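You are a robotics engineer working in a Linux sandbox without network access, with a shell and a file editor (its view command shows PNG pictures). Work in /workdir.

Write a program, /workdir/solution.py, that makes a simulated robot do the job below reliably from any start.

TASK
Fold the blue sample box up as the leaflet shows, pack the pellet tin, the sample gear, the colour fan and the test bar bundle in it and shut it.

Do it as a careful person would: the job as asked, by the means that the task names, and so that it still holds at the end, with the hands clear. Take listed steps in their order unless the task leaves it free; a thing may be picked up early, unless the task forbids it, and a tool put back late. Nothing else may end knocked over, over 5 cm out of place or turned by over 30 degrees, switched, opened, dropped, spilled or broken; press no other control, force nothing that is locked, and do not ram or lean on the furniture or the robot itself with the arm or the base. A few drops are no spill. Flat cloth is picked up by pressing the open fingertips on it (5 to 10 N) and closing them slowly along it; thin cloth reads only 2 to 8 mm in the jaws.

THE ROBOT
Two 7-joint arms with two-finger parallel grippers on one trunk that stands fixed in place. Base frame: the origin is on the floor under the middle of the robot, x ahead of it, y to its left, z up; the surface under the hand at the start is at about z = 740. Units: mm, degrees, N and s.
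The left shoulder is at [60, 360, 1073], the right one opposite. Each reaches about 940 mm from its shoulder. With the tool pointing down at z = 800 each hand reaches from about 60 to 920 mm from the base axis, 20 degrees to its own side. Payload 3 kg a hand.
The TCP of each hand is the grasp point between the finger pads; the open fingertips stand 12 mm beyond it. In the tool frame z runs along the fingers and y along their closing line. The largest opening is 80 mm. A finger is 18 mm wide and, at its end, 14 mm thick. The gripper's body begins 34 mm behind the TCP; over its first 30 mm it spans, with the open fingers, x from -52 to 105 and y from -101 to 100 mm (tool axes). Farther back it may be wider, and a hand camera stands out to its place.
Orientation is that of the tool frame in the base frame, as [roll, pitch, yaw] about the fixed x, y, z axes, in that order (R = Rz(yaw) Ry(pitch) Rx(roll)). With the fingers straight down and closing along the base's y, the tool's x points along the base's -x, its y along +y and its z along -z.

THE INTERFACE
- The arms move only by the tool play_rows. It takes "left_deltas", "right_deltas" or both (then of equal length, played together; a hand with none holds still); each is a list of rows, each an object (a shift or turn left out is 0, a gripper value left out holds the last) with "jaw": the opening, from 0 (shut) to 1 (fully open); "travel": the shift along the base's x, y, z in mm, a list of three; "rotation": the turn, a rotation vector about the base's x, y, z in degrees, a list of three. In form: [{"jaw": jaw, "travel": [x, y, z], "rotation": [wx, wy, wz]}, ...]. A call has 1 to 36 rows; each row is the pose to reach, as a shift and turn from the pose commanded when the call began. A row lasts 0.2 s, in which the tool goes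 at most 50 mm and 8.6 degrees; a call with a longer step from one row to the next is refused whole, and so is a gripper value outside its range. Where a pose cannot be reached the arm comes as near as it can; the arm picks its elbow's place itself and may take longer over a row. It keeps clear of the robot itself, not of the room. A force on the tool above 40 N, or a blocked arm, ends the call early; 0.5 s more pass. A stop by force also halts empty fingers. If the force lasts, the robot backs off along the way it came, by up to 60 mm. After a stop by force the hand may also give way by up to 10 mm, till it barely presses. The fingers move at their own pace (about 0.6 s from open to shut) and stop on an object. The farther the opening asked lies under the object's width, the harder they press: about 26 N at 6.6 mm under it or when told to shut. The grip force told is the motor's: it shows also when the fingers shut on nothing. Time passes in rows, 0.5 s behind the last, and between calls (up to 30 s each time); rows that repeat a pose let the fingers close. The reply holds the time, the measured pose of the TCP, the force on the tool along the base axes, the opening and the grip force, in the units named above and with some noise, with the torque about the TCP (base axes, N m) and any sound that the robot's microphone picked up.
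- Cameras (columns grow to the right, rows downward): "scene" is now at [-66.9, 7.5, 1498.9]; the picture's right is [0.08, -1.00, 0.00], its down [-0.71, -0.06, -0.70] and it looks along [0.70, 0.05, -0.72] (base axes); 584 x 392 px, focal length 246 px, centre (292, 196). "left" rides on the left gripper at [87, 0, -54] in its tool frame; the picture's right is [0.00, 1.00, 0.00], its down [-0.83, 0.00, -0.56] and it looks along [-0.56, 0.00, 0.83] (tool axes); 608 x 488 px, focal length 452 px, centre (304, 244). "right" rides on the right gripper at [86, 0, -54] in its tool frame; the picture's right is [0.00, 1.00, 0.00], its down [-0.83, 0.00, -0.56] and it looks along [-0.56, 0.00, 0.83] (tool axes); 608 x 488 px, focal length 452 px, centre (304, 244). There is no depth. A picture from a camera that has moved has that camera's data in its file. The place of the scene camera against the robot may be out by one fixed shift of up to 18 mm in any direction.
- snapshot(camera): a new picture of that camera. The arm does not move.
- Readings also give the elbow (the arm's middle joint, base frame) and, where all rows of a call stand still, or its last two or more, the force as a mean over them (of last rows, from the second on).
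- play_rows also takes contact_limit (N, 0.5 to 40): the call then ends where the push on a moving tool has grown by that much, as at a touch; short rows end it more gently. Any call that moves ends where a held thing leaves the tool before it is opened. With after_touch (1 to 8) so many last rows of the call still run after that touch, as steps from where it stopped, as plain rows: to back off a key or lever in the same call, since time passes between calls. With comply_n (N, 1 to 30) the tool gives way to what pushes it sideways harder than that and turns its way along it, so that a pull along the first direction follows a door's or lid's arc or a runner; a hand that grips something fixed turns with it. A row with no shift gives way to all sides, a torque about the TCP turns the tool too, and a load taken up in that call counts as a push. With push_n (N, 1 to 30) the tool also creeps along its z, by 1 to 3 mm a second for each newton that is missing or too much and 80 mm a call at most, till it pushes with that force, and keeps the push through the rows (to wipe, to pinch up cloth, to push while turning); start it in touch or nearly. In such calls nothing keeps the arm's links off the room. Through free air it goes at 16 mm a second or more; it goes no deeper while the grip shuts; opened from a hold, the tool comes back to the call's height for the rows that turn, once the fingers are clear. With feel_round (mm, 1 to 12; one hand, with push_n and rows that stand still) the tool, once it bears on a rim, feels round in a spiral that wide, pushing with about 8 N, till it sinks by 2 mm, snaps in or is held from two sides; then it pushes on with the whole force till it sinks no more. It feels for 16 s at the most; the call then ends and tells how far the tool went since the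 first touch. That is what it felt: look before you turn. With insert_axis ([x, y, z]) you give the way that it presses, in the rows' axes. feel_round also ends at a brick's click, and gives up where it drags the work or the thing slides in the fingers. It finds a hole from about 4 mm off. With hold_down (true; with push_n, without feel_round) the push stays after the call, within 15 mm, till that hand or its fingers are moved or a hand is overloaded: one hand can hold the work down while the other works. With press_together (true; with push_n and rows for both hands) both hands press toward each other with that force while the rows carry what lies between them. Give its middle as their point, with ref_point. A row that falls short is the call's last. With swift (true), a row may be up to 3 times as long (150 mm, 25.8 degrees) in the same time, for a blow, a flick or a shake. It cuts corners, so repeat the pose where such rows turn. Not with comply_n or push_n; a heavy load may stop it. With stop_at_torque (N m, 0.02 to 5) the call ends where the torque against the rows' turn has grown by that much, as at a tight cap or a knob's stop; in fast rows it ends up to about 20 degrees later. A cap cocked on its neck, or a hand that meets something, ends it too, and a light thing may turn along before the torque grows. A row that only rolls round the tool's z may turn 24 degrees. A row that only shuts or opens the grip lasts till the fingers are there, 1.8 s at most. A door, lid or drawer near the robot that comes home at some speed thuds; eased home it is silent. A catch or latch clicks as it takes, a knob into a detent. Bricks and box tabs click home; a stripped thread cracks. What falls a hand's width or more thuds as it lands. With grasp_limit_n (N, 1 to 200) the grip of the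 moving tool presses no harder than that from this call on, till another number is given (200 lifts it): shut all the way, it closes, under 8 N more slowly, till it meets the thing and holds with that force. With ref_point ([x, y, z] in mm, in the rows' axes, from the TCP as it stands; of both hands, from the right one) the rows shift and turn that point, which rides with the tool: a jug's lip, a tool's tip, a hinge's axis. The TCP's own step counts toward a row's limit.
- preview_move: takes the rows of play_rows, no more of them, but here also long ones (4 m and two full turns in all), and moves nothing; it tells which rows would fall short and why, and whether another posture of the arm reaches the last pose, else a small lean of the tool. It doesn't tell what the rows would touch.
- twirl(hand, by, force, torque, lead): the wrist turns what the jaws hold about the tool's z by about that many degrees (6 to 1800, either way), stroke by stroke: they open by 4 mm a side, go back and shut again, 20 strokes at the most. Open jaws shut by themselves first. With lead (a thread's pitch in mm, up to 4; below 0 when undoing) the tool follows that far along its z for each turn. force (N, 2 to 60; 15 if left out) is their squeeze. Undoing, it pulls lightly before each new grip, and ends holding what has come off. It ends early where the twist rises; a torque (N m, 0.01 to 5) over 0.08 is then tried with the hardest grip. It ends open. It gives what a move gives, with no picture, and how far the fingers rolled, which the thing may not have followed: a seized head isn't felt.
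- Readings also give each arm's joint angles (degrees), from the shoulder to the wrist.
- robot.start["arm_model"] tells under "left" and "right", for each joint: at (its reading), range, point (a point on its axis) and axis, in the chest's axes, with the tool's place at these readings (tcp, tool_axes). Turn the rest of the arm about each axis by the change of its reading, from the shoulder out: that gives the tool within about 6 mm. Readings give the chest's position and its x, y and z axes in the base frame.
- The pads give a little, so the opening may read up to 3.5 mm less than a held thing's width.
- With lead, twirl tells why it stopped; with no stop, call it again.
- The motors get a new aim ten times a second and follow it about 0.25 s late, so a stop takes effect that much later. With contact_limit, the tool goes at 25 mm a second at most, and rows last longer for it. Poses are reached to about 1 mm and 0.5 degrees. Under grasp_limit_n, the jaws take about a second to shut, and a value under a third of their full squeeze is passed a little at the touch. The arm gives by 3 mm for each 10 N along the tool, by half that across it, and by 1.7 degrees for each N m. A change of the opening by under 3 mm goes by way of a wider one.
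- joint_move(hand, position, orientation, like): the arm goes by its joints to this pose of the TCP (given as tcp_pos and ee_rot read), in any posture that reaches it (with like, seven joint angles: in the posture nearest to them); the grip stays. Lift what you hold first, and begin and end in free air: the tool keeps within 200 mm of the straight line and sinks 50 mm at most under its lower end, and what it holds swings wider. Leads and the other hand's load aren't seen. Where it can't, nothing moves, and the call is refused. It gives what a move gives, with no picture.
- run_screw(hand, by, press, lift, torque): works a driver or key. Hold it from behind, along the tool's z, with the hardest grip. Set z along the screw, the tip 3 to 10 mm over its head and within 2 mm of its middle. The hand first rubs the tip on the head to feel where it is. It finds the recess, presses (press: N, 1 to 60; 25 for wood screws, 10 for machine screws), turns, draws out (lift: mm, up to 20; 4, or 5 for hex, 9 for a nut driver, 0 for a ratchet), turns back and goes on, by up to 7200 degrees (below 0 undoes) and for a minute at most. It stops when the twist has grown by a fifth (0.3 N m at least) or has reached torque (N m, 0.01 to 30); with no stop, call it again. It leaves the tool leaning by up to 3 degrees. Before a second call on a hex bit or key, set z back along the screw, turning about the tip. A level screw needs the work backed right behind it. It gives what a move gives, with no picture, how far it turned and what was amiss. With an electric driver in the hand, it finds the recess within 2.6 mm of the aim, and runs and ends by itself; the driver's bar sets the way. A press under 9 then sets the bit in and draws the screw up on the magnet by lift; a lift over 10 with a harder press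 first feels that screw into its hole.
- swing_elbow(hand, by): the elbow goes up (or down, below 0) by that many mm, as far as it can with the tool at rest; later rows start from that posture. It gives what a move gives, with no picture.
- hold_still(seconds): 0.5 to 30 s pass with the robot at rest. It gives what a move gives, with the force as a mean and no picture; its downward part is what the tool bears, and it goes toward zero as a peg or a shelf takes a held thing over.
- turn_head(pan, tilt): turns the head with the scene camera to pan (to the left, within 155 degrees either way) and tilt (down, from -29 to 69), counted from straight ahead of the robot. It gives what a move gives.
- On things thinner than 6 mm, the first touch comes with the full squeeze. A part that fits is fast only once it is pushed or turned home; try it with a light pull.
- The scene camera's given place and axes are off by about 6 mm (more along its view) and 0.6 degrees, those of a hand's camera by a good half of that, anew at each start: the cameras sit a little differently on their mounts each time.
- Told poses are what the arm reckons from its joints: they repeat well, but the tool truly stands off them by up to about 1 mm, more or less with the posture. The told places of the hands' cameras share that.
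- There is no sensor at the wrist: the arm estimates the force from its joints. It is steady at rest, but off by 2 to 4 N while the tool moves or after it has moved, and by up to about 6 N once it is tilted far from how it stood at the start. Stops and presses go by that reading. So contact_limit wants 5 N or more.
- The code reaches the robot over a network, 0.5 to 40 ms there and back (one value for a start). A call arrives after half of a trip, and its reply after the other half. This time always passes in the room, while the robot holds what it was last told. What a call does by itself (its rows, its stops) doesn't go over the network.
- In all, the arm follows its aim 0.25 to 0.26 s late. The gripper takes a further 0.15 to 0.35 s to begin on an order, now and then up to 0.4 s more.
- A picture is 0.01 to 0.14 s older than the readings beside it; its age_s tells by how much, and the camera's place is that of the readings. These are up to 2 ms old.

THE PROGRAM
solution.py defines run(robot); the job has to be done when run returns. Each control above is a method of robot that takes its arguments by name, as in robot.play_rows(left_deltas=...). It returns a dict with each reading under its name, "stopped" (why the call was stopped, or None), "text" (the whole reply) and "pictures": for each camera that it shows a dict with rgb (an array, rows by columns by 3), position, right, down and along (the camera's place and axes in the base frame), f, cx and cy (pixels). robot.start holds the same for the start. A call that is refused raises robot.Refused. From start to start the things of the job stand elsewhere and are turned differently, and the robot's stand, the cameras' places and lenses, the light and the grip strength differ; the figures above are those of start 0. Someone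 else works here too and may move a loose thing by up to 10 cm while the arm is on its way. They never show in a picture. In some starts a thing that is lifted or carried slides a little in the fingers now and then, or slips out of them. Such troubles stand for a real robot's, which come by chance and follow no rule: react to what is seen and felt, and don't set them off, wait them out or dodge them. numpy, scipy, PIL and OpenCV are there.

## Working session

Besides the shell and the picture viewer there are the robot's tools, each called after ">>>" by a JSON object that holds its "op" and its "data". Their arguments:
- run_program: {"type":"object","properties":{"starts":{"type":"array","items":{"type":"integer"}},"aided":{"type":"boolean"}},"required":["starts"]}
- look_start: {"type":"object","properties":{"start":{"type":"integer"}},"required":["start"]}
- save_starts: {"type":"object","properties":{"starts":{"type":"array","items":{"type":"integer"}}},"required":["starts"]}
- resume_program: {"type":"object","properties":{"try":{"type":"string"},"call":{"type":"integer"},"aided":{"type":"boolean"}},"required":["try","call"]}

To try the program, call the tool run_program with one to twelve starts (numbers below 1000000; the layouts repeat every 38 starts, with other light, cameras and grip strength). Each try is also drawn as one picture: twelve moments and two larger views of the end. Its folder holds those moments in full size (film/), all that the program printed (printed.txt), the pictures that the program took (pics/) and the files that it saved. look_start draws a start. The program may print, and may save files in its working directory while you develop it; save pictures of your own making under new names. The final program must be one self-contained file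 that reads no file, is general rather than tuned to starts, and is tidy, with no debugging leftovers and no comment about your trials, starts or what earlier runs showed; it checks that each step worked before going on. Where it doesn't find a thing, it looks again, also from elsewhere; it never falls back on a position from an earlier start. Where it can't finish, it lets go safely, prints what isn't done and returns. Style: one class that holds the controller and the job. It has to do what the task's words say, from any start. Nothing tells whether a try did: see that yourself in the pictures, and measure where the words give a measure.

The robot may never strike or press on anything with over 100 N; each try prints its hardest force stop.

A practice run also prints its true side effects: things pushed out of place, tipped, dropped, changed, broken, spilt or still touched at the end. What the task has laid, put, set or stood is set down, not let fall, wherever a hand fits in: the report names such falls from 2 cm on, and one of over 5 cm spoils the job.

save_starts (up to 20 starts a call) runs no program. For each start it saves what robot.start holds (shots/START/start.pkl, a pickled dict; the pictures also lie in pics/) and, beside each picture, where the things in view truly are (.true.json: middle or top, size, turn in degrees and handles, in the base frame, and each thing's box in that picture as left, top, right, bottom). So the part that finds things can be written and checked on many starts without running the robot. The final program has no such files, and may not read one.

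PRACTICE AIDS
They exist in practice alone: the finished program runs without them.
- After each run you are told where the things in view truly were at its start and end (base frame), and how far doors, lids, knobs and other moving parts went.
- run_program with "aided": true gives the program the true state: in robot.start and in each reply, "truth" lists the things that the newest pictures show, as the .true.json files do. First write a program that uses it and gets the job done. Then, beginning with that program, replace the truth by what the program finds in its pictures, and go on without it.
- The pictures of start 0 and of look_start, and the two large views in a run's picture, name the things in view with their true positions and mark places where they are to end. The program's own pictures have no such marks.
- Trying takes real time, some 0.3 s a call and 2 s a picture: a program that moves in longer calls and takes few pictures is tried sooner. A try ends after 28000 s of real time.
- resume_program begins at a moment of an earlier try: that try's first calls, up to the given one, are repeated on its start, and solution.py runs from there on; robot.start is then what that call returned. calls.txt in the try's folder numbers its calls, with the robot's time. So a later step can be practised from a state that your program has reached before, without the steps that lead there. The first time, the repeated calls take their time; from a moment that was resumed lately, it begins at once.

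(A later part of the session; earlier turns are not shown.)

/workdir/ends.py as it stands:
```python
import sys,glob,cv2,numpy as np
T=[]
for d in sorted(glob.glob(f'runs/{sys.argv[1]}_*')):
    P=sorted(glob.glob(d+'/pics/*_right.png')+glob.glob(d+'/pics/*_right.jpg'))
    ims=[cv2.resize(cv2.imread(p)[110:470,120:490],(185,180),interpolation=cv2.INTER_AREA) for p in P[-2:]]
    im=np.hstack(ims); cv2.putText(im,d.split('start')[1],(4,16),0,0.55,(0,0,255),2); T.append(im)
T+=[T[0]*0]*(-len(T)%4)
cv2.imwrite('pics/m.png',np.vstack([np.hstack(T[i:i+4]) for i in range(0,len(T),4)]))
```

View /workdir/pics/m.png

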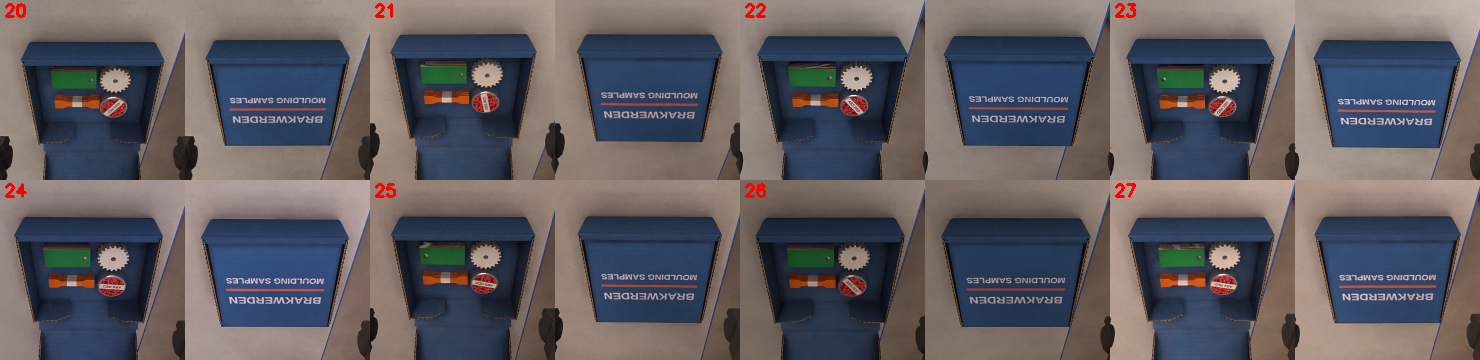

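View /workdir/runs/077_start20/film.png

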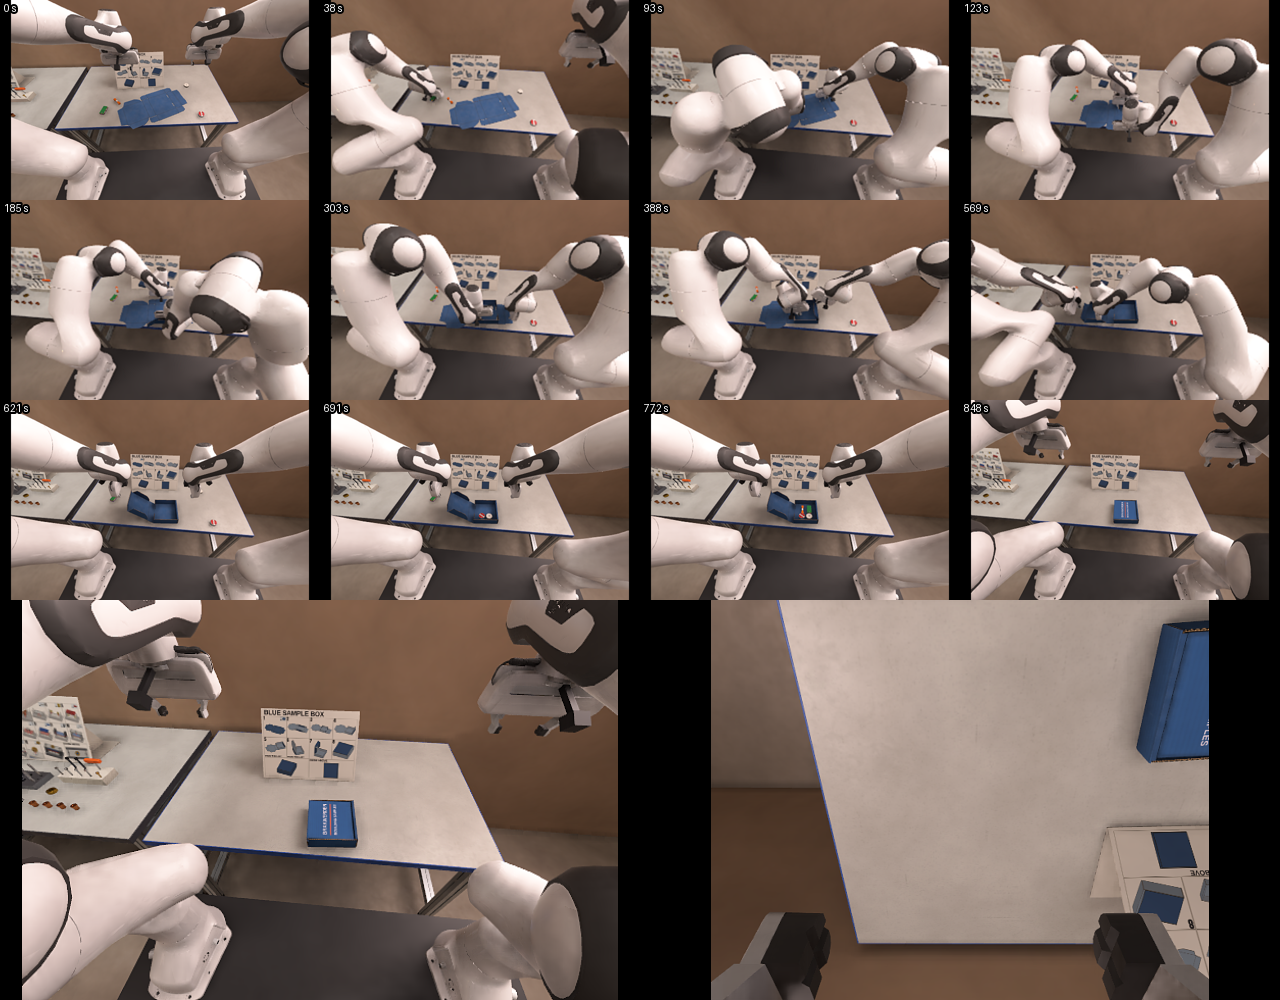

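>>> {"op": "run_program", "data": {"starts": [28,29,30,31,32,33,34,35,36,37]}}

```text
start 28: the program ran to its end; ended at 803 s after 370 calls; force stops 0; side effects: none; picture: runs/078_start28/film.png
truly, at the start (base frame, mm): blue sample box middle [528.0, -14.0, 741.0], turned -5.0 degrees; pellet tin middle [521.0, -314.0, 749.0], turned 5.0 degrees; blue sample box inside top [528.0, -12.0, 743.0], turned -5.0 degrees; sample gear middle [728.0, -138.0, 748.0], turned -20.0 degrees; colour fan middle [431.0, 408.0, 748.0], turned -123.0 degrees; test bar bundle middle [593.0, 422.0, 748.0], turned -51.0 degrees; blue sample box inner wall middle [513.0, -183.0, 741.0], turned to -0.0 degrees (shut 90.0, open 0.0); blue sample box lid flap middle [556.0, 307.0, 741.0], turned to 0.0 degrees (shut 90.0, open 0.0); blue sample box wall top middle [516.0, -155.0, 741.0], turned to -0.0 degrees (shut 90.0, open 0.0); blue sample box right front ear middle [635.0, -136.0, 741.0], turned to -0.0 degrees (shut 90.0, open 0.0); blue sample box front wall middle [518.0, -126.0, 741.0], turned to -0.0 degrees (shut 90.0, open 0.0); blue sample box lid middle [547.0, 204.0, 741.0], turned to 0.0 degrees (shut 90.0, open 0.0); blue sample box right lid wing middle [654.0, 199.0, 741.0], turned to 0.0 degrees (shut 90.0, open 0.0); leaflet middle [836.0, 185.0, 873.0], turned -87.0 degrees; blue sample box left lid wing middle [441.0, 217.0, 741.0], turned to 0.0 degrees (shut 90.0, open 0.0); blue sample box right side middle [645.0, -24.0, 741.0], turned to 0.0 degrees (shut 90.0, open 0.0)
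truly, at the end (base frame, mm): blue sample box inside top [482.0, 12.0, 743.0], turned 2.0 degrees
truly, parts that move: blue sample box inner wall turns from 90 (shut) to 0 (open) degrees: -0 at the start, -0 to 99.7 on the way, 88.8 at the end; blue sample box lid flap turns from 90 (shut) to 0 (open) degrees: 0 at the start, 0 to 105.5 on the way, 85.2 at the end; blue sample box wall top turns from 90 (shut) to 0 (open) degrees: -0 at the start, -0.1 to 99.5 on the way, 90.4 at the end; blue sample box right front ear turns from 90 (shut) to 0 (open) degrees: -0 at the start, -55.7 to 154.5 on the way, 89.6 at the end; blue sample box front wall turns from 90 (shut) to 0 (open) degrees: -0 at the start, -0 to 90.5 on the way, 89.4 at the end; blue sample box lid turns from 90 (shut) to 0 (open) degrees: 0 at the start, -0.3 to 94.5 on the way, 94.5 at the end; blue sample box right lid wing turns from 90 (shut) to 0 (open) degrees: 0 at the start, -0.1 to 161.7 on the way, 96.1 at the end; blue sample box left lid wing turns from 90 (shut) to 0 (open) degrees: 0 at the start, -0.1 to 162.3 on the way, 96.6 at the end
Interrupted: stopped in row 7 (left hand): the held thing left the tool; the commanded pose is now the measured one
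The box is folded, packed and shut.

start 29: the program ran to its end; ended at 862 s after 409 calls; force stops 0; side effects: none; picture: runs/078_start29/film.png
truly, at the start (base frame, mm): blue sample box middle [663.0, 106.0, 741.0], turned -6.0 degrees; pellet tin middle [558.0, -282.0, 749.0], turned -65.0 degrees; blue sample box inside top [663.0, 107.0, 743.0], turned -6.0 degrees; sample gear middle [732.0, -175.0, 748.0], turned -147.0 degrees; colour fan middle [495.0, 438.0, 748.0], turned 92.0 degrees; test bar bundle middle [870.0, 429.0, 748.0], turned 93.0 degrees; blue sample box left lid wing middle [580.0, 338.0, 741.0], turned to 0.0 degrees (shut 90.0, open 0.0); blue sample box left back ear middle [558.0, 229.0, 741.0], turned to 0.0 degrees (shut 90.0, open 0.0); blue sample box inner wall middle [646.0, -63.0, 741.0], turned to -0.0 degrees (shut 90.0, open 0.0); blue sample box wall top middle [649.0, -35.0, 741.0], turned to -0.0 degrees (shut 90.0, open 0.0); blue sample box front wall middle [652.0, -6.0, 741.0], turned to -0.0 degrees (shut 90.0, open 0.0); blue sample box right front ear middle [768.0, -18.0, 741.0], turned to -0.0 degrees (shut 90.0, open 0.0); blue sample box left side middle [547.0, 118.0, 741.0], turned to 0.0 degrees (shut 90.0, open 0.0); blue sample box lid middle [686.0, 324.0, 741.0], turned to 0.0 degrees (shut 90.0, open 0.0); blue sample box back wall middle [675.0, 217.0, 741.0], turned to -0.0 degrees (shut 90.0, open 0.0); blue sample box left front ear middle [535.0, 6.0, 741.0], turned to -0.0 degrees (shut 90.0, open 0.0)
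truly, at the end (base frame, mm): blue sample box inside top [559.0, 20.0, 743.0], turned 1.0 degrees
truly, parts that move: blue sample box left lid wing turns from 90 (shut) to 0 (open) degrees: 0 at the start, 0 to 161.6 on the way, 96.1 at the end; blue sample box left back ear turns from 90 (shut) to 0 (open) degrees: 0 at the start, -57.5 to 158.2 on the way, 89.8 at the end; blue sample box inner wall turns from 90 (shut) to 0 (open) degrees: -0 at the start, -0.1 to 103.6 on the way, 89.4 at the end; blue sample box wall top turns from 90 (shut) to 0 (open) degrees: -0 at the start, -0 to 98.6 on the way, 89.8 at the end; blue sample box front wall turns from 90 (shut) to 0 (open) degrees: -0 at the start, -0.1 to 90.5 on the way, 89.4 at the end; blue sample box right front ear turns from 90 (shut) to 0 (open) degrees: -0 at the start, -56.2 to 158 on the way, 89.6 at the end; blue sample box left side turns from 90 (shut) to 0 (open) degrees: 0 at the start, 0 to 154.3 on the way, 89.7 at the end; blue sample box lid turns from 90 (shut) to 0 (open) degrees: 0 at the start, -0.4 to 94.6 on the way, 94.6 at the end
Interrupted: stopped in row 11 (right hand): the held thing left the tool; the commanded pose is now the measured one
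The box is folded, packed and shut.

start 30: the program ran to its end; ended at 886 s after 415 calls; force stops 0; side effects: none; picture: runs/078_start30/film.png
truly, at the start (base frame, mm): blue sample box middle [572.0, -90.0, 741.0], turned -9.0 degrees; pellet tin middle [516.0, -336.0, 749.0], turned -167.0 degrees; blue sample box inside top [572.0, -88.0, 743.0], turned -9.0 degrees; sample gear middle [432.0, -472.0, 748.0], turned 121.0 degrees; colour fan middle [408.0, 228.0, 748.0], turned -98.0 degrees; test bar bundle middle [568.0, 374.0, 748.0], turned 26.0 degrees; blue sample box left lid wing middle [500.0, 146.0, 741.0], turned to 0.0 degrees (shut 90.0, open 0.0); blue sample box lid middle [605.0, 127.0, 741.0], turned to 0.0 degrees (shut 90.0, open 0.0); blue sample box left back ear middle [473.0, 38.0, 741.0], turned to 0.0 degrees (shut 90.0, open 0.0); blue sample box lid flap middle [620.0, 228.0, 741.0], turned to 0.0 degrees (shut 90.0, open 0.0); blue sample box back wall middle [589.0, 21.0, 741.0], turned to -0.0 degrees (shut 90.0, open 0.0); blue sample box inner wall middle [547.0, -257.0, 741.0], turned to -0.0 degrees (shut 90.0, open 0.0); blue sample box wall top middle [551.0, -229.0, 741.0], turned to -0.0 degrees (shut 90.0, open 0.0); blue sample box right lid wing middle [711.0, 114.0, 741.0], turned to 0.0 degrees (shut 90.0, open 0.0); blue sample box front wall middle [555.0, -201.0, 741.0], turned to -0.0 degrees (shut 90.0, open 0.0); blue sample box left side middle [456.0, -72.0, 741.0], turned to 0.0 degrees (shut 90.0, open 0.0)
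truly, at the end (base frame, mm): blue sample box inside top [502.0, 11.0, 743.0], turned 2.0 degrees
truly, parts that move: blue sample box left lid wing turns from 90 (shut) to 0 (open) degrees: 0 at the start, -0.1 to 161.7 on the way, 96 at the end; blue sample box lid turns from 90 (shut) to 0 (open) degrees: 0 at the start, -0.5 to 94.6 on the way, 94.6 at the end; blue sample box left back ear turns from 90 (shut) to 0 (open) degrees: 0 at the start, -57.8 to 158.3 on the way, 89.5 at the end; blue sample box lid flap turns from 90 (shut) to 0 (open) degrees: 0 at the start, 0 to 103.2 on the way, 85.1 at the end; blue sample box back wall turns from 90 (shut) to 0 (open) degrees: -0 at the start, -1.3 to 90.6 on the way, 87.7 at the end; blue sample box inner wall turns from 90 (shut) to 0 (open) degrees: -0 at the start, -0 to 111.1 on the way, 89.3 at the end; blue sample box wall top turns from 90 (shut) to 0 (open) degrees: -0 at the start, -0.1 to 99.9 on the way, 89.9 at the end; blue sample box right lid wing turns from 90 (shut) to 0 (open) degrees: 0 at the start, -0.1 to 162 on the way, 96.3 at the end
Interrupted: stopped in row 31 (right hand): the held thing left the tool; the commanded pose is now the measured one
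Interrupted: stopped in row 22 (left hand): the held thing left the tool; the commanded pose is now the measured one
The box is folded, packed and shut.

start 31: the program ran to its end; ended at 845 s after 403 calls; force stops 0; side effects: none; picture: runs/078_start31/film.png
truly, at the start (base frame, mm): blue sample box middle [667.0, -35.0, 741.0], turned 31.0 degrees; pellet tin middle [617.0, -287.0, 749.0], turned 4.0 degrees; blue sample box inside top [666.0, -34.0, 743.0], turned 31.0 degrees; sample gear middle [486.0, -230.0, 748.0], turned 148.0 degrees; colour fan middle [556.0, 403.0, 748.0], turned -134.0 degrees; test bar bundle middle [671.0, 375.0, 748.0], turned -102.0 degrees; blue sample box left front ear middle [624.0, -192.0, 741.0], turned to -0.0 degrees (shut 90.0, open 0.0); blue sample box lid flap middle [503.0, 241.0, 741.0], turned to 0.0 degrees (shut 90.0, open 0.0); blue sample box lid middle [555.0, 153.0, 741.0], turned to 0.0 degrees (shut 90.0, open 0.0); blue sample box left side middle [567.0, -95.0, 741.0], turned to 0.0 degrees (shut 90.0, open 0.0); blue sample box right lid wing middle [645.0, 211.0, 741.0], turned to 0.0 degrees (shut 90.0, open 0.0); blue sample box inner wall middle [754.0, -181.0, 741.0], turned to 0.0 degrees (shut 90.0, open 0.0); blue sample box wall top middle [739.0, -157.0, 741.0], turned to -0.0 degrees (shut 90.0, open 0.0); blue sample box left lid wing middle [462.0, 101.0, 741.0], turned to 0.0 degrees (shut 90.0, open 0.0); blue sample box front wall middle [725.0, -132.0, 741.0], turned to -0.0 degrees (shut 90.0, open 0.0); blue sample box back wall middle [610.0, 61.0, 741.0], turned to -0.0 degrees (shut 90.0, open 0.0)
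truly, at the end (base frame, mm): 
truly, parts that move: blue sample box left front ear turns from 90 (shut) to 0 (open) degrees: -0 at the start, -53.8 to 156.7 on the way, 89.6 at the end; blue sample box lid flap turns from 90 (shut) to 0 (open) degrees: 0 at the start, 0 to 104.6 on the way, 85.2 at the end; blue sample box lid turns from 90 (shut) to 0 (open) degrees: 0 at the start, -0.4 to 94.5 on the way, 94.5 at the end; blue sample box left side turns from 90 (shut) to 0 (open) degrees: 0 at the start, -0.1 to 155.1 on the way, 89.7 at the end; blue sample box right lid wing turns from 90 (shut) to 0 (open) degrees: 0 at the start, -0.1 to 160.5 on the way, 95.5 at the end; blue sample box inner wall turns from 90 (shut) to 0 (open) degrees: 0 at the start, 0 to 110.1 on the way, 90.2 at the end; blue sample box wall top turns from 90 (shut) to 0 (open) degrees: -0 at the start, -0.1 to 99.6 on the way, 89 at the end; blue sample box left lid wing turns from 90 (shut) to 0 (open) degrees: 0 at the start, -0.4 to 164.1 on the way, 97.5 at the end
Interrupted: stopped in row 8 (left hand): the held thing left the tool; the commanded pose is now the measured one
The box is folded, packed and shut.

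start 32: the program ran to its end; ended at 833 s after 396 calls; force stops 0; side effects: none; picture: runs/078_start32/film.png
truly, at the start (base frame, mm): blue sample box middle [617.0, -140.0, 741.0], turned 15.0 degrees; pellet tin middle [706.0, -424.0, 749.0], turned 20.0 degrees; blue sample box inside top [617.0, -139.0, 743.0], turned 15.0 degrees; sample gear middle [463.0, -390.0, 748.0], turned 58.0 degrees; colour fan middle [699.0, 349.0, 748.0], turned 80.0 degrees; test bar bundle middle [771.0, 148.0, 748.0], turned 41.0 degrees; blue sample box left front ear middle [533.0, -279.0, 741.0], turned to -0.0 degrees (shut 90.0, open 0.0); blue sample box left side middle [504.0, -170.0, 741.0], turned to 0.0 degrees (shut 90.0, open 0.0); blue sample box front wall middle [646.0, -249.0, 741.0], turned to -0.0 degrees (shut 90.0, open 0.0); blue sample box wall top middle [653.0, -277.0, 741.0], turned to -0.0 degrees (shut 90.0, open 0.0); blue sample box inner wall middle [660.0, -304.0, 741.0], turned to -0.0 degrees (shut 90.0, open 0.0); blue sample box right lid wing middle [664.0, 102.0, 741.0], turned to 0.0 degrees (shut 90.0, open 0.0); blue sample box right back ear middle [702.0, -3.0, 741.0], turned to 0.0 degrees (shut 90.0, open 0.0); blue sample box left back ear middle [476.0, -62.0, 741.0], turned to 0.0 degrees (shut 90.0, open 0.0); blue sample box lid middle [562.0, 72.0, 741.0], turned to 0.0 degrees (shut 90.0, open 0.0); blue sample box lid flap middle [535.0, 171.0, 741.0], turned to 0.0 degrees (shut 90.0, open 0.0)
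truly, at the end (base frame, mm): blue sample box middle [508.0, 5.0, 741.0], turned 2.0 degrees; blue sample box inside top [508.0, 7.0, 743.0], turned 2.0 degrees
truly, parts that move: blue sample box left front ear turns from 90 (shut) to 0 (open) degrees: -0 at the start, -52.7 to 154.4 on the way, 89.6 at the end; blue sample box left side turns from 90 (shut) to 0 (open) degrees: 0 at the start, -0.1 to 154.5 on the way, 89.7 at the end; blue sample box front wall turns from 90 (shut) to 0 (open) degrees: -0 at the start, -0 to 90.5 on the way, 89.4 at the end; blue sample box wall top turns from 90 (shut) to 0 (open) degrees: -0 at the start, -0.1 to 98.5 on the way, 89.8 at the end; blue sample box inner wall turns from 90 (shut) to 0 (open) degrees: -0 at the start, -0 to 109.8 on the way, 89.4 at the end; blue sample box right lid wing turns from 90 (shut) to 0 (open) degrees: 0 at the start, -0.1 to 163.7 on the way, 97.4 at the end; blue sample box right back ear turns from 90 (shut) to 0 (open) degrees: 0 at the start, -53.9 to 160.2 on the way, 89.6 at the end; blue sample box left back ear turns from 90 (shut) to 0 (open) degrees: 0 at the start, -58.1 to 157.2 on the way, 89.9 at the end
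Interrupted: stopped in row 7 (right hand): the held thing left the tool; the commanded pose is now the measured one
Interrupted: the sample gear wasn't where it had been seen
The box is folded, packed and shut.

start 33: the program ran to its end; ended at 844 s after 400 calls; force stops 0; side effects: none; picture: runs/078_start33/film.png
truly, at the start (base frame, mm): blue sample box middle [649.0, 9.0, 741.0], turned -11.0 degrees; pellet tin middle [690.0, -294.0, 749.0], turned -109.0 degrees; blue sample box inside top [650.0, 11.0, 743.0], turned -11.0 degrees; sample gear middle [564.0, -274.0, 748.0], turned 106.0 degrees; colour fan middle [552.0, 353.0, 748.0], turned -121.0 degrees; test bar bundle middle [748.0, 428.0, 748.0], turned -107.0 degrees; blue sample box inner wall middle [618.0, -157.0, 741.0], turned to -0.0 degrees (shut 90.0, open 0.0); blue sample box wall top middle [624.0, -130.0, 741.0], turned to -0.0 degrees (shut 90.0, open 0.0); blue sample box front wall middle [629.0, -101.0, 741.0], turned to -0.0 degrees (shut 90.0, open 0.0); blue sample box right front ear middle [744.0, -123.0, 741.0], turned to -0.0 degrees (shut 90.0, open 0.0); blue sample box left front ear middle [514.0, -80.0, 741.0], turned to -0.0 degrees (shut 90.0, open 0.0); blue sample box right side middle [765.0, -12.0, 741.0], turned to 0.0 degrees (shut 90.0, open 0.0); blue sample box left lid wing middle [585.0, 248.0, 741.0], turned to 0.0 degrees (shut 90.0, open 0.0); blue sample box left side middle [534.0, 31.0, 741.0], turned to 0.0 degrees (shut 90.0, open 0.0); blue sample box lid middle [690.0, 225.0, 741.0], turned to 0.0 degrees (shut 90.0, open 0.0); blue sample box lid flap middle [709.0, 325.0, 741.0], turned to 0.0 degrees (shut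 90.0, open 0.0)
truly, at the end (base frame, mm): blue sample box middle [592.0, 9.0, 741.0], turned 2.0 degrees
truly, parts that move: blue sample box inner wall turns from 90 (shut) to 0 (open) degrees: -0 at the start, -0 to 109.6 on the way, 90.1 at the end; blue sample box wall top turns from 90 (shut) to 0 (open) degrees: -0 at the start, -0 to 99.3 on the way, 89.3 at the end; blue sample box front wall turns from 90 (shut) to 0 (open) degrees: -0 at the start, -0 to 90.5 on the way, 89.5 at the end; blue sample box right front ear turns from 90 (shut) to 0 (open) degrees: -0 at the start, -51.4 to 152.6 on the way, 89.6 at the end; blue sample box left front ear turns from 90 (shut) to 0 (open) degrees: -0 at the start, -52.5 to 157.1 on the way, 89.6 at the end; blue sample box right side turns from 90 (shut) to 0 (open) degrees: 0 at the start, 0 to 152.6 on the way, 90.1 at the end; blue sample box left lid wing turns from 90 (shut) to 0 (open) degrees: 0 at the start, -0.6 to 162.2 on the way, 96.4 at the end; blue sample box left side turns from 90 (shut) to 0 (open) degrees: 0 at the start, -0.6 to 154.5 on the way, 89.6 at the end
The box is folded, packed and shut.

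start 34: the program ran to its end; ended at 810 s after 375 calls; force stops 0; side effects: none; picture: runs/078_start34/film.png
truly, at the start (base frame, mm): blue sample box middle [501.0, -25.0, 741.0], turned -10.0 degrees; pellet tin middle [512.0, -294.0, 749.0], turned 150.0 degrees; blue sample box inside top [501.0, -23.0, 743.0], turned -10.0 degrees; sample gear middle [422.0, -341.0, 748.0], turned -7.0 degrees; colour fan middle [380.0, 318.0, 748.0], turned 101.0 degrees; test bar bundle middle [596.0, 424.0, 748.0], turned -85.0 degrees; blue sample box lid middle [540.0, 191.0, 741.0], turned to 0.0 degrees (shut 90.0, open 0.0); blue sample box lid flap middle [559.0, 292.0, 741.0], turned to 0.0 degrees (shut 90.0, open 0.0); blue sample box inner wall middle [470.0, -192.0, 741.0], turned to -0.0 degrees (shut 90.0, open 0.0); blue sample box left lid wing middle [436.0, 213.0, 741.0], turned to 0.0 degrees (shut 90.0, open 0.0); blue sample box wall top middle [475.0, -164.0, 741.0], turned to -0.0 degrees (shut 90.0, open 0.0); blue sample box right lid wing middle [646.0, 175.0, 741.0], turned to 0.0 degrees (shut 90.0, open 0.0); blue sample box front wall middle [481.0, -135.0, 741.0], turned to -0.0 degrees (shut 90.0, open 0.0); blue sample box right front ear middle [596.0, -156.0, 741.0], turned to -0.0 degrees (shut 90.0, open 0.0); blue sample box back wall middle [521.0, 86.0, 741.0], turned to -0.0 degrees (shut 90.0, open 0.0); blue sample box left back ear middle [406.0, 106.0, 741.0], turned to 0.0 degrees (shut 90.0, open 0.0)
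truly, at the end (base frame, mm): 
truly, parts that move: blue sample box lid turns from 90 (shut) to 0 (open) degrees: 0 at the start, -0.4 to 94.6 on the way, 94.6 at the end; blue sample box lid flap turns from 90 (shut) to 0 (open) degrees: 0 at the start, -0.1 to 105 on the way, 85.2 at the end; blue sample box inner wall turns from 90 (shut) to 0 (open) degrees: -0 at the start, -0 to 110 on the way, 89.2 at the end; blue sample box left lid wing turns from 90 (shut) to 0 (open) degrees: 0 at the start, -0.1 to 163.4 on the way, 97.2 at the end; blue sample box wall top turns from 90 (shut) to 0 (open) degrees: -0 at the start, -0.1 to 98.9 on the way, 90 at the end; blue sample box right lid wing turns from 90 (shut) to 0 (open) degrees: 0 at the start, -0.1 to 163 on the way, 97 at the end; blue sample box front wall turns from 90 (shut) to 0 (open) degrees: -0 at the start, -0 to 90.5 on the way, 89.4 at the end; blue sample box right front ear turns from 90 (shut) to 0 (open) degrees: -0 at the start, -55.9 to 156.7 on the way, 89.6 at the end
The box is folded, packed and shut.

start 35: the program ran to its end; ended at 826 s after 372 calls; force stops 0; side effects: none; picture: runs/078_start35/film.png
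truly, at the start (base frame, mm): blue sample box middle [550.0, -38.0, 741.0], turned -4.0 degrees; pellet tin middle [578.0, -322.0, 749.0], turned -131.0 degrees; blue sample box inside top [550.0, -37.0, 743.0], turned -4.0 degrees; sample gear middle [651.0, -425.0, 748.0], turned 154.0 degrees; colour fan middle [658.0, 387.0, 748.0], turned 57.0 degrees; test bar bundle middle [522.0, 367.0, 748.0], turned -136.0 degrees; blue sample box inner wall middle [538.0, -208.0, 741.0], turned to -0.0 degrees (shut 90.0, open 0.0); blue sample box wall top middle [540.0, -179.0, 741.0], turned to -0.0 degrees (shut 90.0, open 0.0); blue sample box right lid wing middle [671.0, 177.0, 741.0], turned to 0.0 degrees (shut 90.0, open 0.0); blue sample box front wall middle [542.0, -150.0, 741.0], turned to -0.0 degrees (shut 90.0, open 0.0); blue sample box lid middle [564.0, 180.0, 741.0], turned to 0.0 degrees (shut 90.0, open 0.0); blue sample box right front ear middle [659.0, -158.0, 741.0], turned to -0.0 degrees (shut 90.0, open 0.0); blue sample box lid flap middle [571.0, 283.0, 741.0], turned to 0.0 degrees (shut 90.0, open 0.0); blue sample box right back ear middle [674.0, 65.0, 741.0], turned to 0.0 degrees (shut 90.0, open 0.0); blue sample box left front ear middle [425.0, -143.0, 741.0], turned to -0.0 degrees (shut 90.0, open 0.0); blue sample box back wall middle [557.0, 74.0, 741.0], turned to -0.0 degrees (shut 90.0, open 0.0)
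truly, at the end (base frame, mm): blue sample box middle [509.0, 8.0, 741.0], turned 2.0 degrees; blue sample box inside top [509.0, 10.0, 743.0], turned 2.0 degrees
truly, parts that move: blue sample box inner wall turns from 90 (shut) to 0 (open) degrees: -0 at the start, -1.5 to 110.2 on the way, 90 at the end; blue sample box wall top turns from 90 (shut) to 0 (open) degrees: -0 at the start, -0.1 to 97.6 on the way, 89.2 at the end; blue sample box right lid wing turns from 90 (shut) to 0 (open) degrees: 0 at the start, -0.1 to 162.7 on the way, 96.8 at the end; blue sample box front wall turns from 90 (shut) to 0 (open) degrees: -0 at the start, -0 to 91.2 on the way, 89.4 at the end; blue sample box lid turns from 90 (shut) to 0 (open) degrees: 0 at the start, -0.5 to 94.6 on the way, 94.6 at the end; blue sample box right front ear turns from 90 (shut) to 0 (open) degrees: -0 at the start, -57.2 to 155.8 on the way, 89.6 at the end; blue sample box lid flap turns from 90 (shut) to 0 (open) degrees: 0 at the start, 0 to 104.6 on the way, 85.1 at the end; blue sample box right back ear turns from 90 (shut) to 0 (open) degrees: 0 at the start, -55.2 to 159 on the way, 89.5 at the end
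The box is folded, packed and shut.

start 36: the program ran to its end; ended at 783 s after 358 calls; force stops 0; side effects: none; picture: runs/078_start36/film.png
truly, at the start (base frame, mm): blue sample box middle [607.0, 82.0, 741.0], turned 9.0 degrees; pellet tin middle [610.0, -198.0, 749.0], turned -112.0 degrees; blue sample box inside top [607.0, 84.0, 743.0], turned 9.0 degrees; sample gear middle [671.0, -313.0, 748.0], turned 43.0 degrees; colour fan middle [542.0, 498.0, 748.0], turned 124.0 degrees; test bar bundle middle [760.0, 473.0, 748.0], turned -167.0 degrees; blue sample box left lid wing middle [467.0, 286.0, 741.0], turned to 0.0 degrees (shut 90.0, open 0.0); blue sample box lid middle [573.0, 299.0, 741.0], turned to 0.0 degrees (shut 90.0, open 0.0); blue sample box left back ear middle [474.0, 174.0, 741.0], turned to 0.0 degrees (shut 90.0, open 0.0); blue sample box left front ear middle [508.0, -47.0, 741.0], turned to -0.0 degrees (shut 90.0, open 0.0); blue sample box back wall middle [590.0, 193.0, 741.0], turned to -0.0 degrees (shut 90.0, open 0.0); blue sample box lid flap middle [558.0, 400.0, 741.0], turned to 0.0 degrees (shut 90.0, open 0.0); blue sample box left side middle [491.0, 64.0, 741.0], turned to 0.0 degrees (shut 90.0, open 0.0); blue sample box right lid wing middle [678.0, 318.0, 741.0], turned to 0.0 degrees (shut 90.0, open 0.0); blue sample box front wall middle [624.0, -29.0, 741.0], turned to -0.0 degrees (shut 90.0, open 0.0); blue sample box wall top middle [628.0, -58.0, 741.0], turned to -0.0 degrees (shut 90.0, open 0.0)
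truly, at the end (base frame, mm): blue sample box middle [547.0, 11.0, 741.0], turned 3.0 degrees; blue sample box inside top [547.0, 13.0, 743.0], turned 3.0 degrees
truly, parts that move: blue sample box left lid wing turns from 90 (shut) to 0 (open) degrees: 0 at the start, -0.6 to 161.6 on the way, 95.9 at the end; blue sample box lid turns from 90 (shut) to 0 (open) degrees: 0 at the start, -0.4 to 94.6 on the way, 94.6 at the end; blue sample box left back ear turns from 90 (shut) to 0 (open) degrees: 0 at the start, -58.4 to 159 on the way, 89.5 at the end; blue sample box left front ear turns from 90 (shut) to 0 (open) degrees: -0 at the start, -52.7 to 155.8 on the way, 89.6 at the end; blue sample box back wall turns from 90 (shut) to 0 (open) degrees: -0 at the start, -0.4 to 90.6 on the way, 87.7 at the end; blue sample box lid flap turns from 90 (shut) to 0 (open) degrees: 0 at the start, 0 to 103.4 on the way, 85.1 at the end; blue sample box left side turns from 90 (shut) to 0 (open) degrees: 0 at the start, -0.1 to 154.6 on the way, 89.6 at the end; blue sample box right lid wing turns from 90 (shut) to 0 (open) degrees: 0 at the start, 0 to 160.8 on the way, 95.6 at the end
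The box is folded, packed and shut.

start 37: the program ran to its end; ended at 16 s after 16 calls; force stops 0; side effects: none; picture: runs/078_start37/film.png
truly, at the start (base frame, mm): blue sample box middle [625.0, -54.0, 741.0], turned 162.0 degrees; pellet tin middle [603.0, -493.0, 749.0], turned 17.0 degrees; blue sample box inside top [625.0, -56.0, 743.0], turned 162.0 degrees; sample gear middle [713.0, -422.0, 748.0], turned 20.0 degrees; colour fan middle [509.0, 266.0, 748.0], turned -90.0 degrees; test bar bundle middle [694.0, 308.0, 748.0], turned 171.0 degrees; blue sample box left lid wing middle [659.0, -299.0, 741.0], turned to 0.0 degrees (shut 90.0, open 0.0); blue sample box lid middle [558.0, -263.0, 741.0], turned to 0.0 degrees (shut 90.0, open 0.0); blue sample box lid flap middle [527.0, -361.0, 741.0], turned to 0.0 degrees (shut 90.0, open 0.0); blue sample box left back ear middle [702.0, -196.0, 741.0], turned to 0.0 degrees (shut 90.0, open 0.0); blue sample box back wall middle [591.0, -161.0, 741.0], turned to 0.0 degrees (shut 90.0, open 0.0); blue sample box right front ear middle [548.0, 88.0, 741.0], turned to -0.0 degrees (shut 90.0, open 0.0); blue sample box right lid wing middle [455.0, -234.0, 741.0], turned to 0.0 degrees (shut 90.0, open 0.0); blue sample box inner wall middle [677.0, 107.0, 741.0], turned to 0.0 degrees (shut 90.0, open 0.0); blue sample box wall top middle [668.0, 80.0, 741.0], turned to -0.0 degrees (shut 90.0, open 0.0); blue sample box front wall middle [659.0, 53.0, 741.0], turned to -0.0 degrees (shut 90.0, open 0.0)
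truly, at the end (base frame, mm): blue sample box middle [625.0, -54.0, 741.0], turned 162.0 degrees; pellet tin middle [603.0, -493.0, 749.0], turned 17.0 degrees; blue sample box inside top [625.0, -56.0, 743.0], turned 162.0 degrees; sample gear middle [713.0, -422.0, 748.0], turned 20.0 degrees; colour fan middle [509.0, 266.0, 748.0], turned -90.0 degrees; test bar bundle middle [694.0, 308.0, 748.0], turned 171.0 degrees
truly, parts that move: blue sample box left lid wing turns from 90 (shut) to 0 (open) degrees: 0 at the start, 0 to 0 on the way, 0 at the end; blue sample box lid turns from 90 (shut) to 0 (open) degrees: 0 at the start, 0 to 0 on the way, 0 at the end; blue sample box lid flap turns from 90 (shut) to 0 (open) degrees: 0 at the start, 0 to 0 on the way, 0 at the end; blue sample box left back ear turns from 90 (shut) to 0 (open) degrees: 0 at the start, 0 to 0 on the way, 0 at the end; blue sample box back wall turns from 90 (shut) to 0 (open) degrees: 0 at the start, 0 to 0 on the way, 0 at the end; blue sample box right front ear turns from 90 (shut) to 0 (open) degrees: -0 at the start, -0 to -0 on the way, -0 at the end; blue sample box right lid wing turns from 90 (shut) to 0 (open) degrees: 0 at the start, 0 to 0 on the way, 0 at the end; blue sample box inner wall turns from 90 (shut) to 0 (open) degrees: 0 at the start, 0 to 0 on the way, 0 at the end
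Stopped: the blank and the leaflet weren't found. Not done: moving the blank, folding the near side, folding the far side, folding the front ears, folding the back ears, raising the front wall, locking the front wall, folding the near wing, folding the far wing, folding the flap, folding the back wall, packing the pellet tin, packing the sample gear, packing the colour fan, packing the test bar bundle, packing what is missing, shutting the lid.
```

```bash
cd /workdir && cmp solution.py final_077.py && echo same; python ends.py 078
```

```text
same
```

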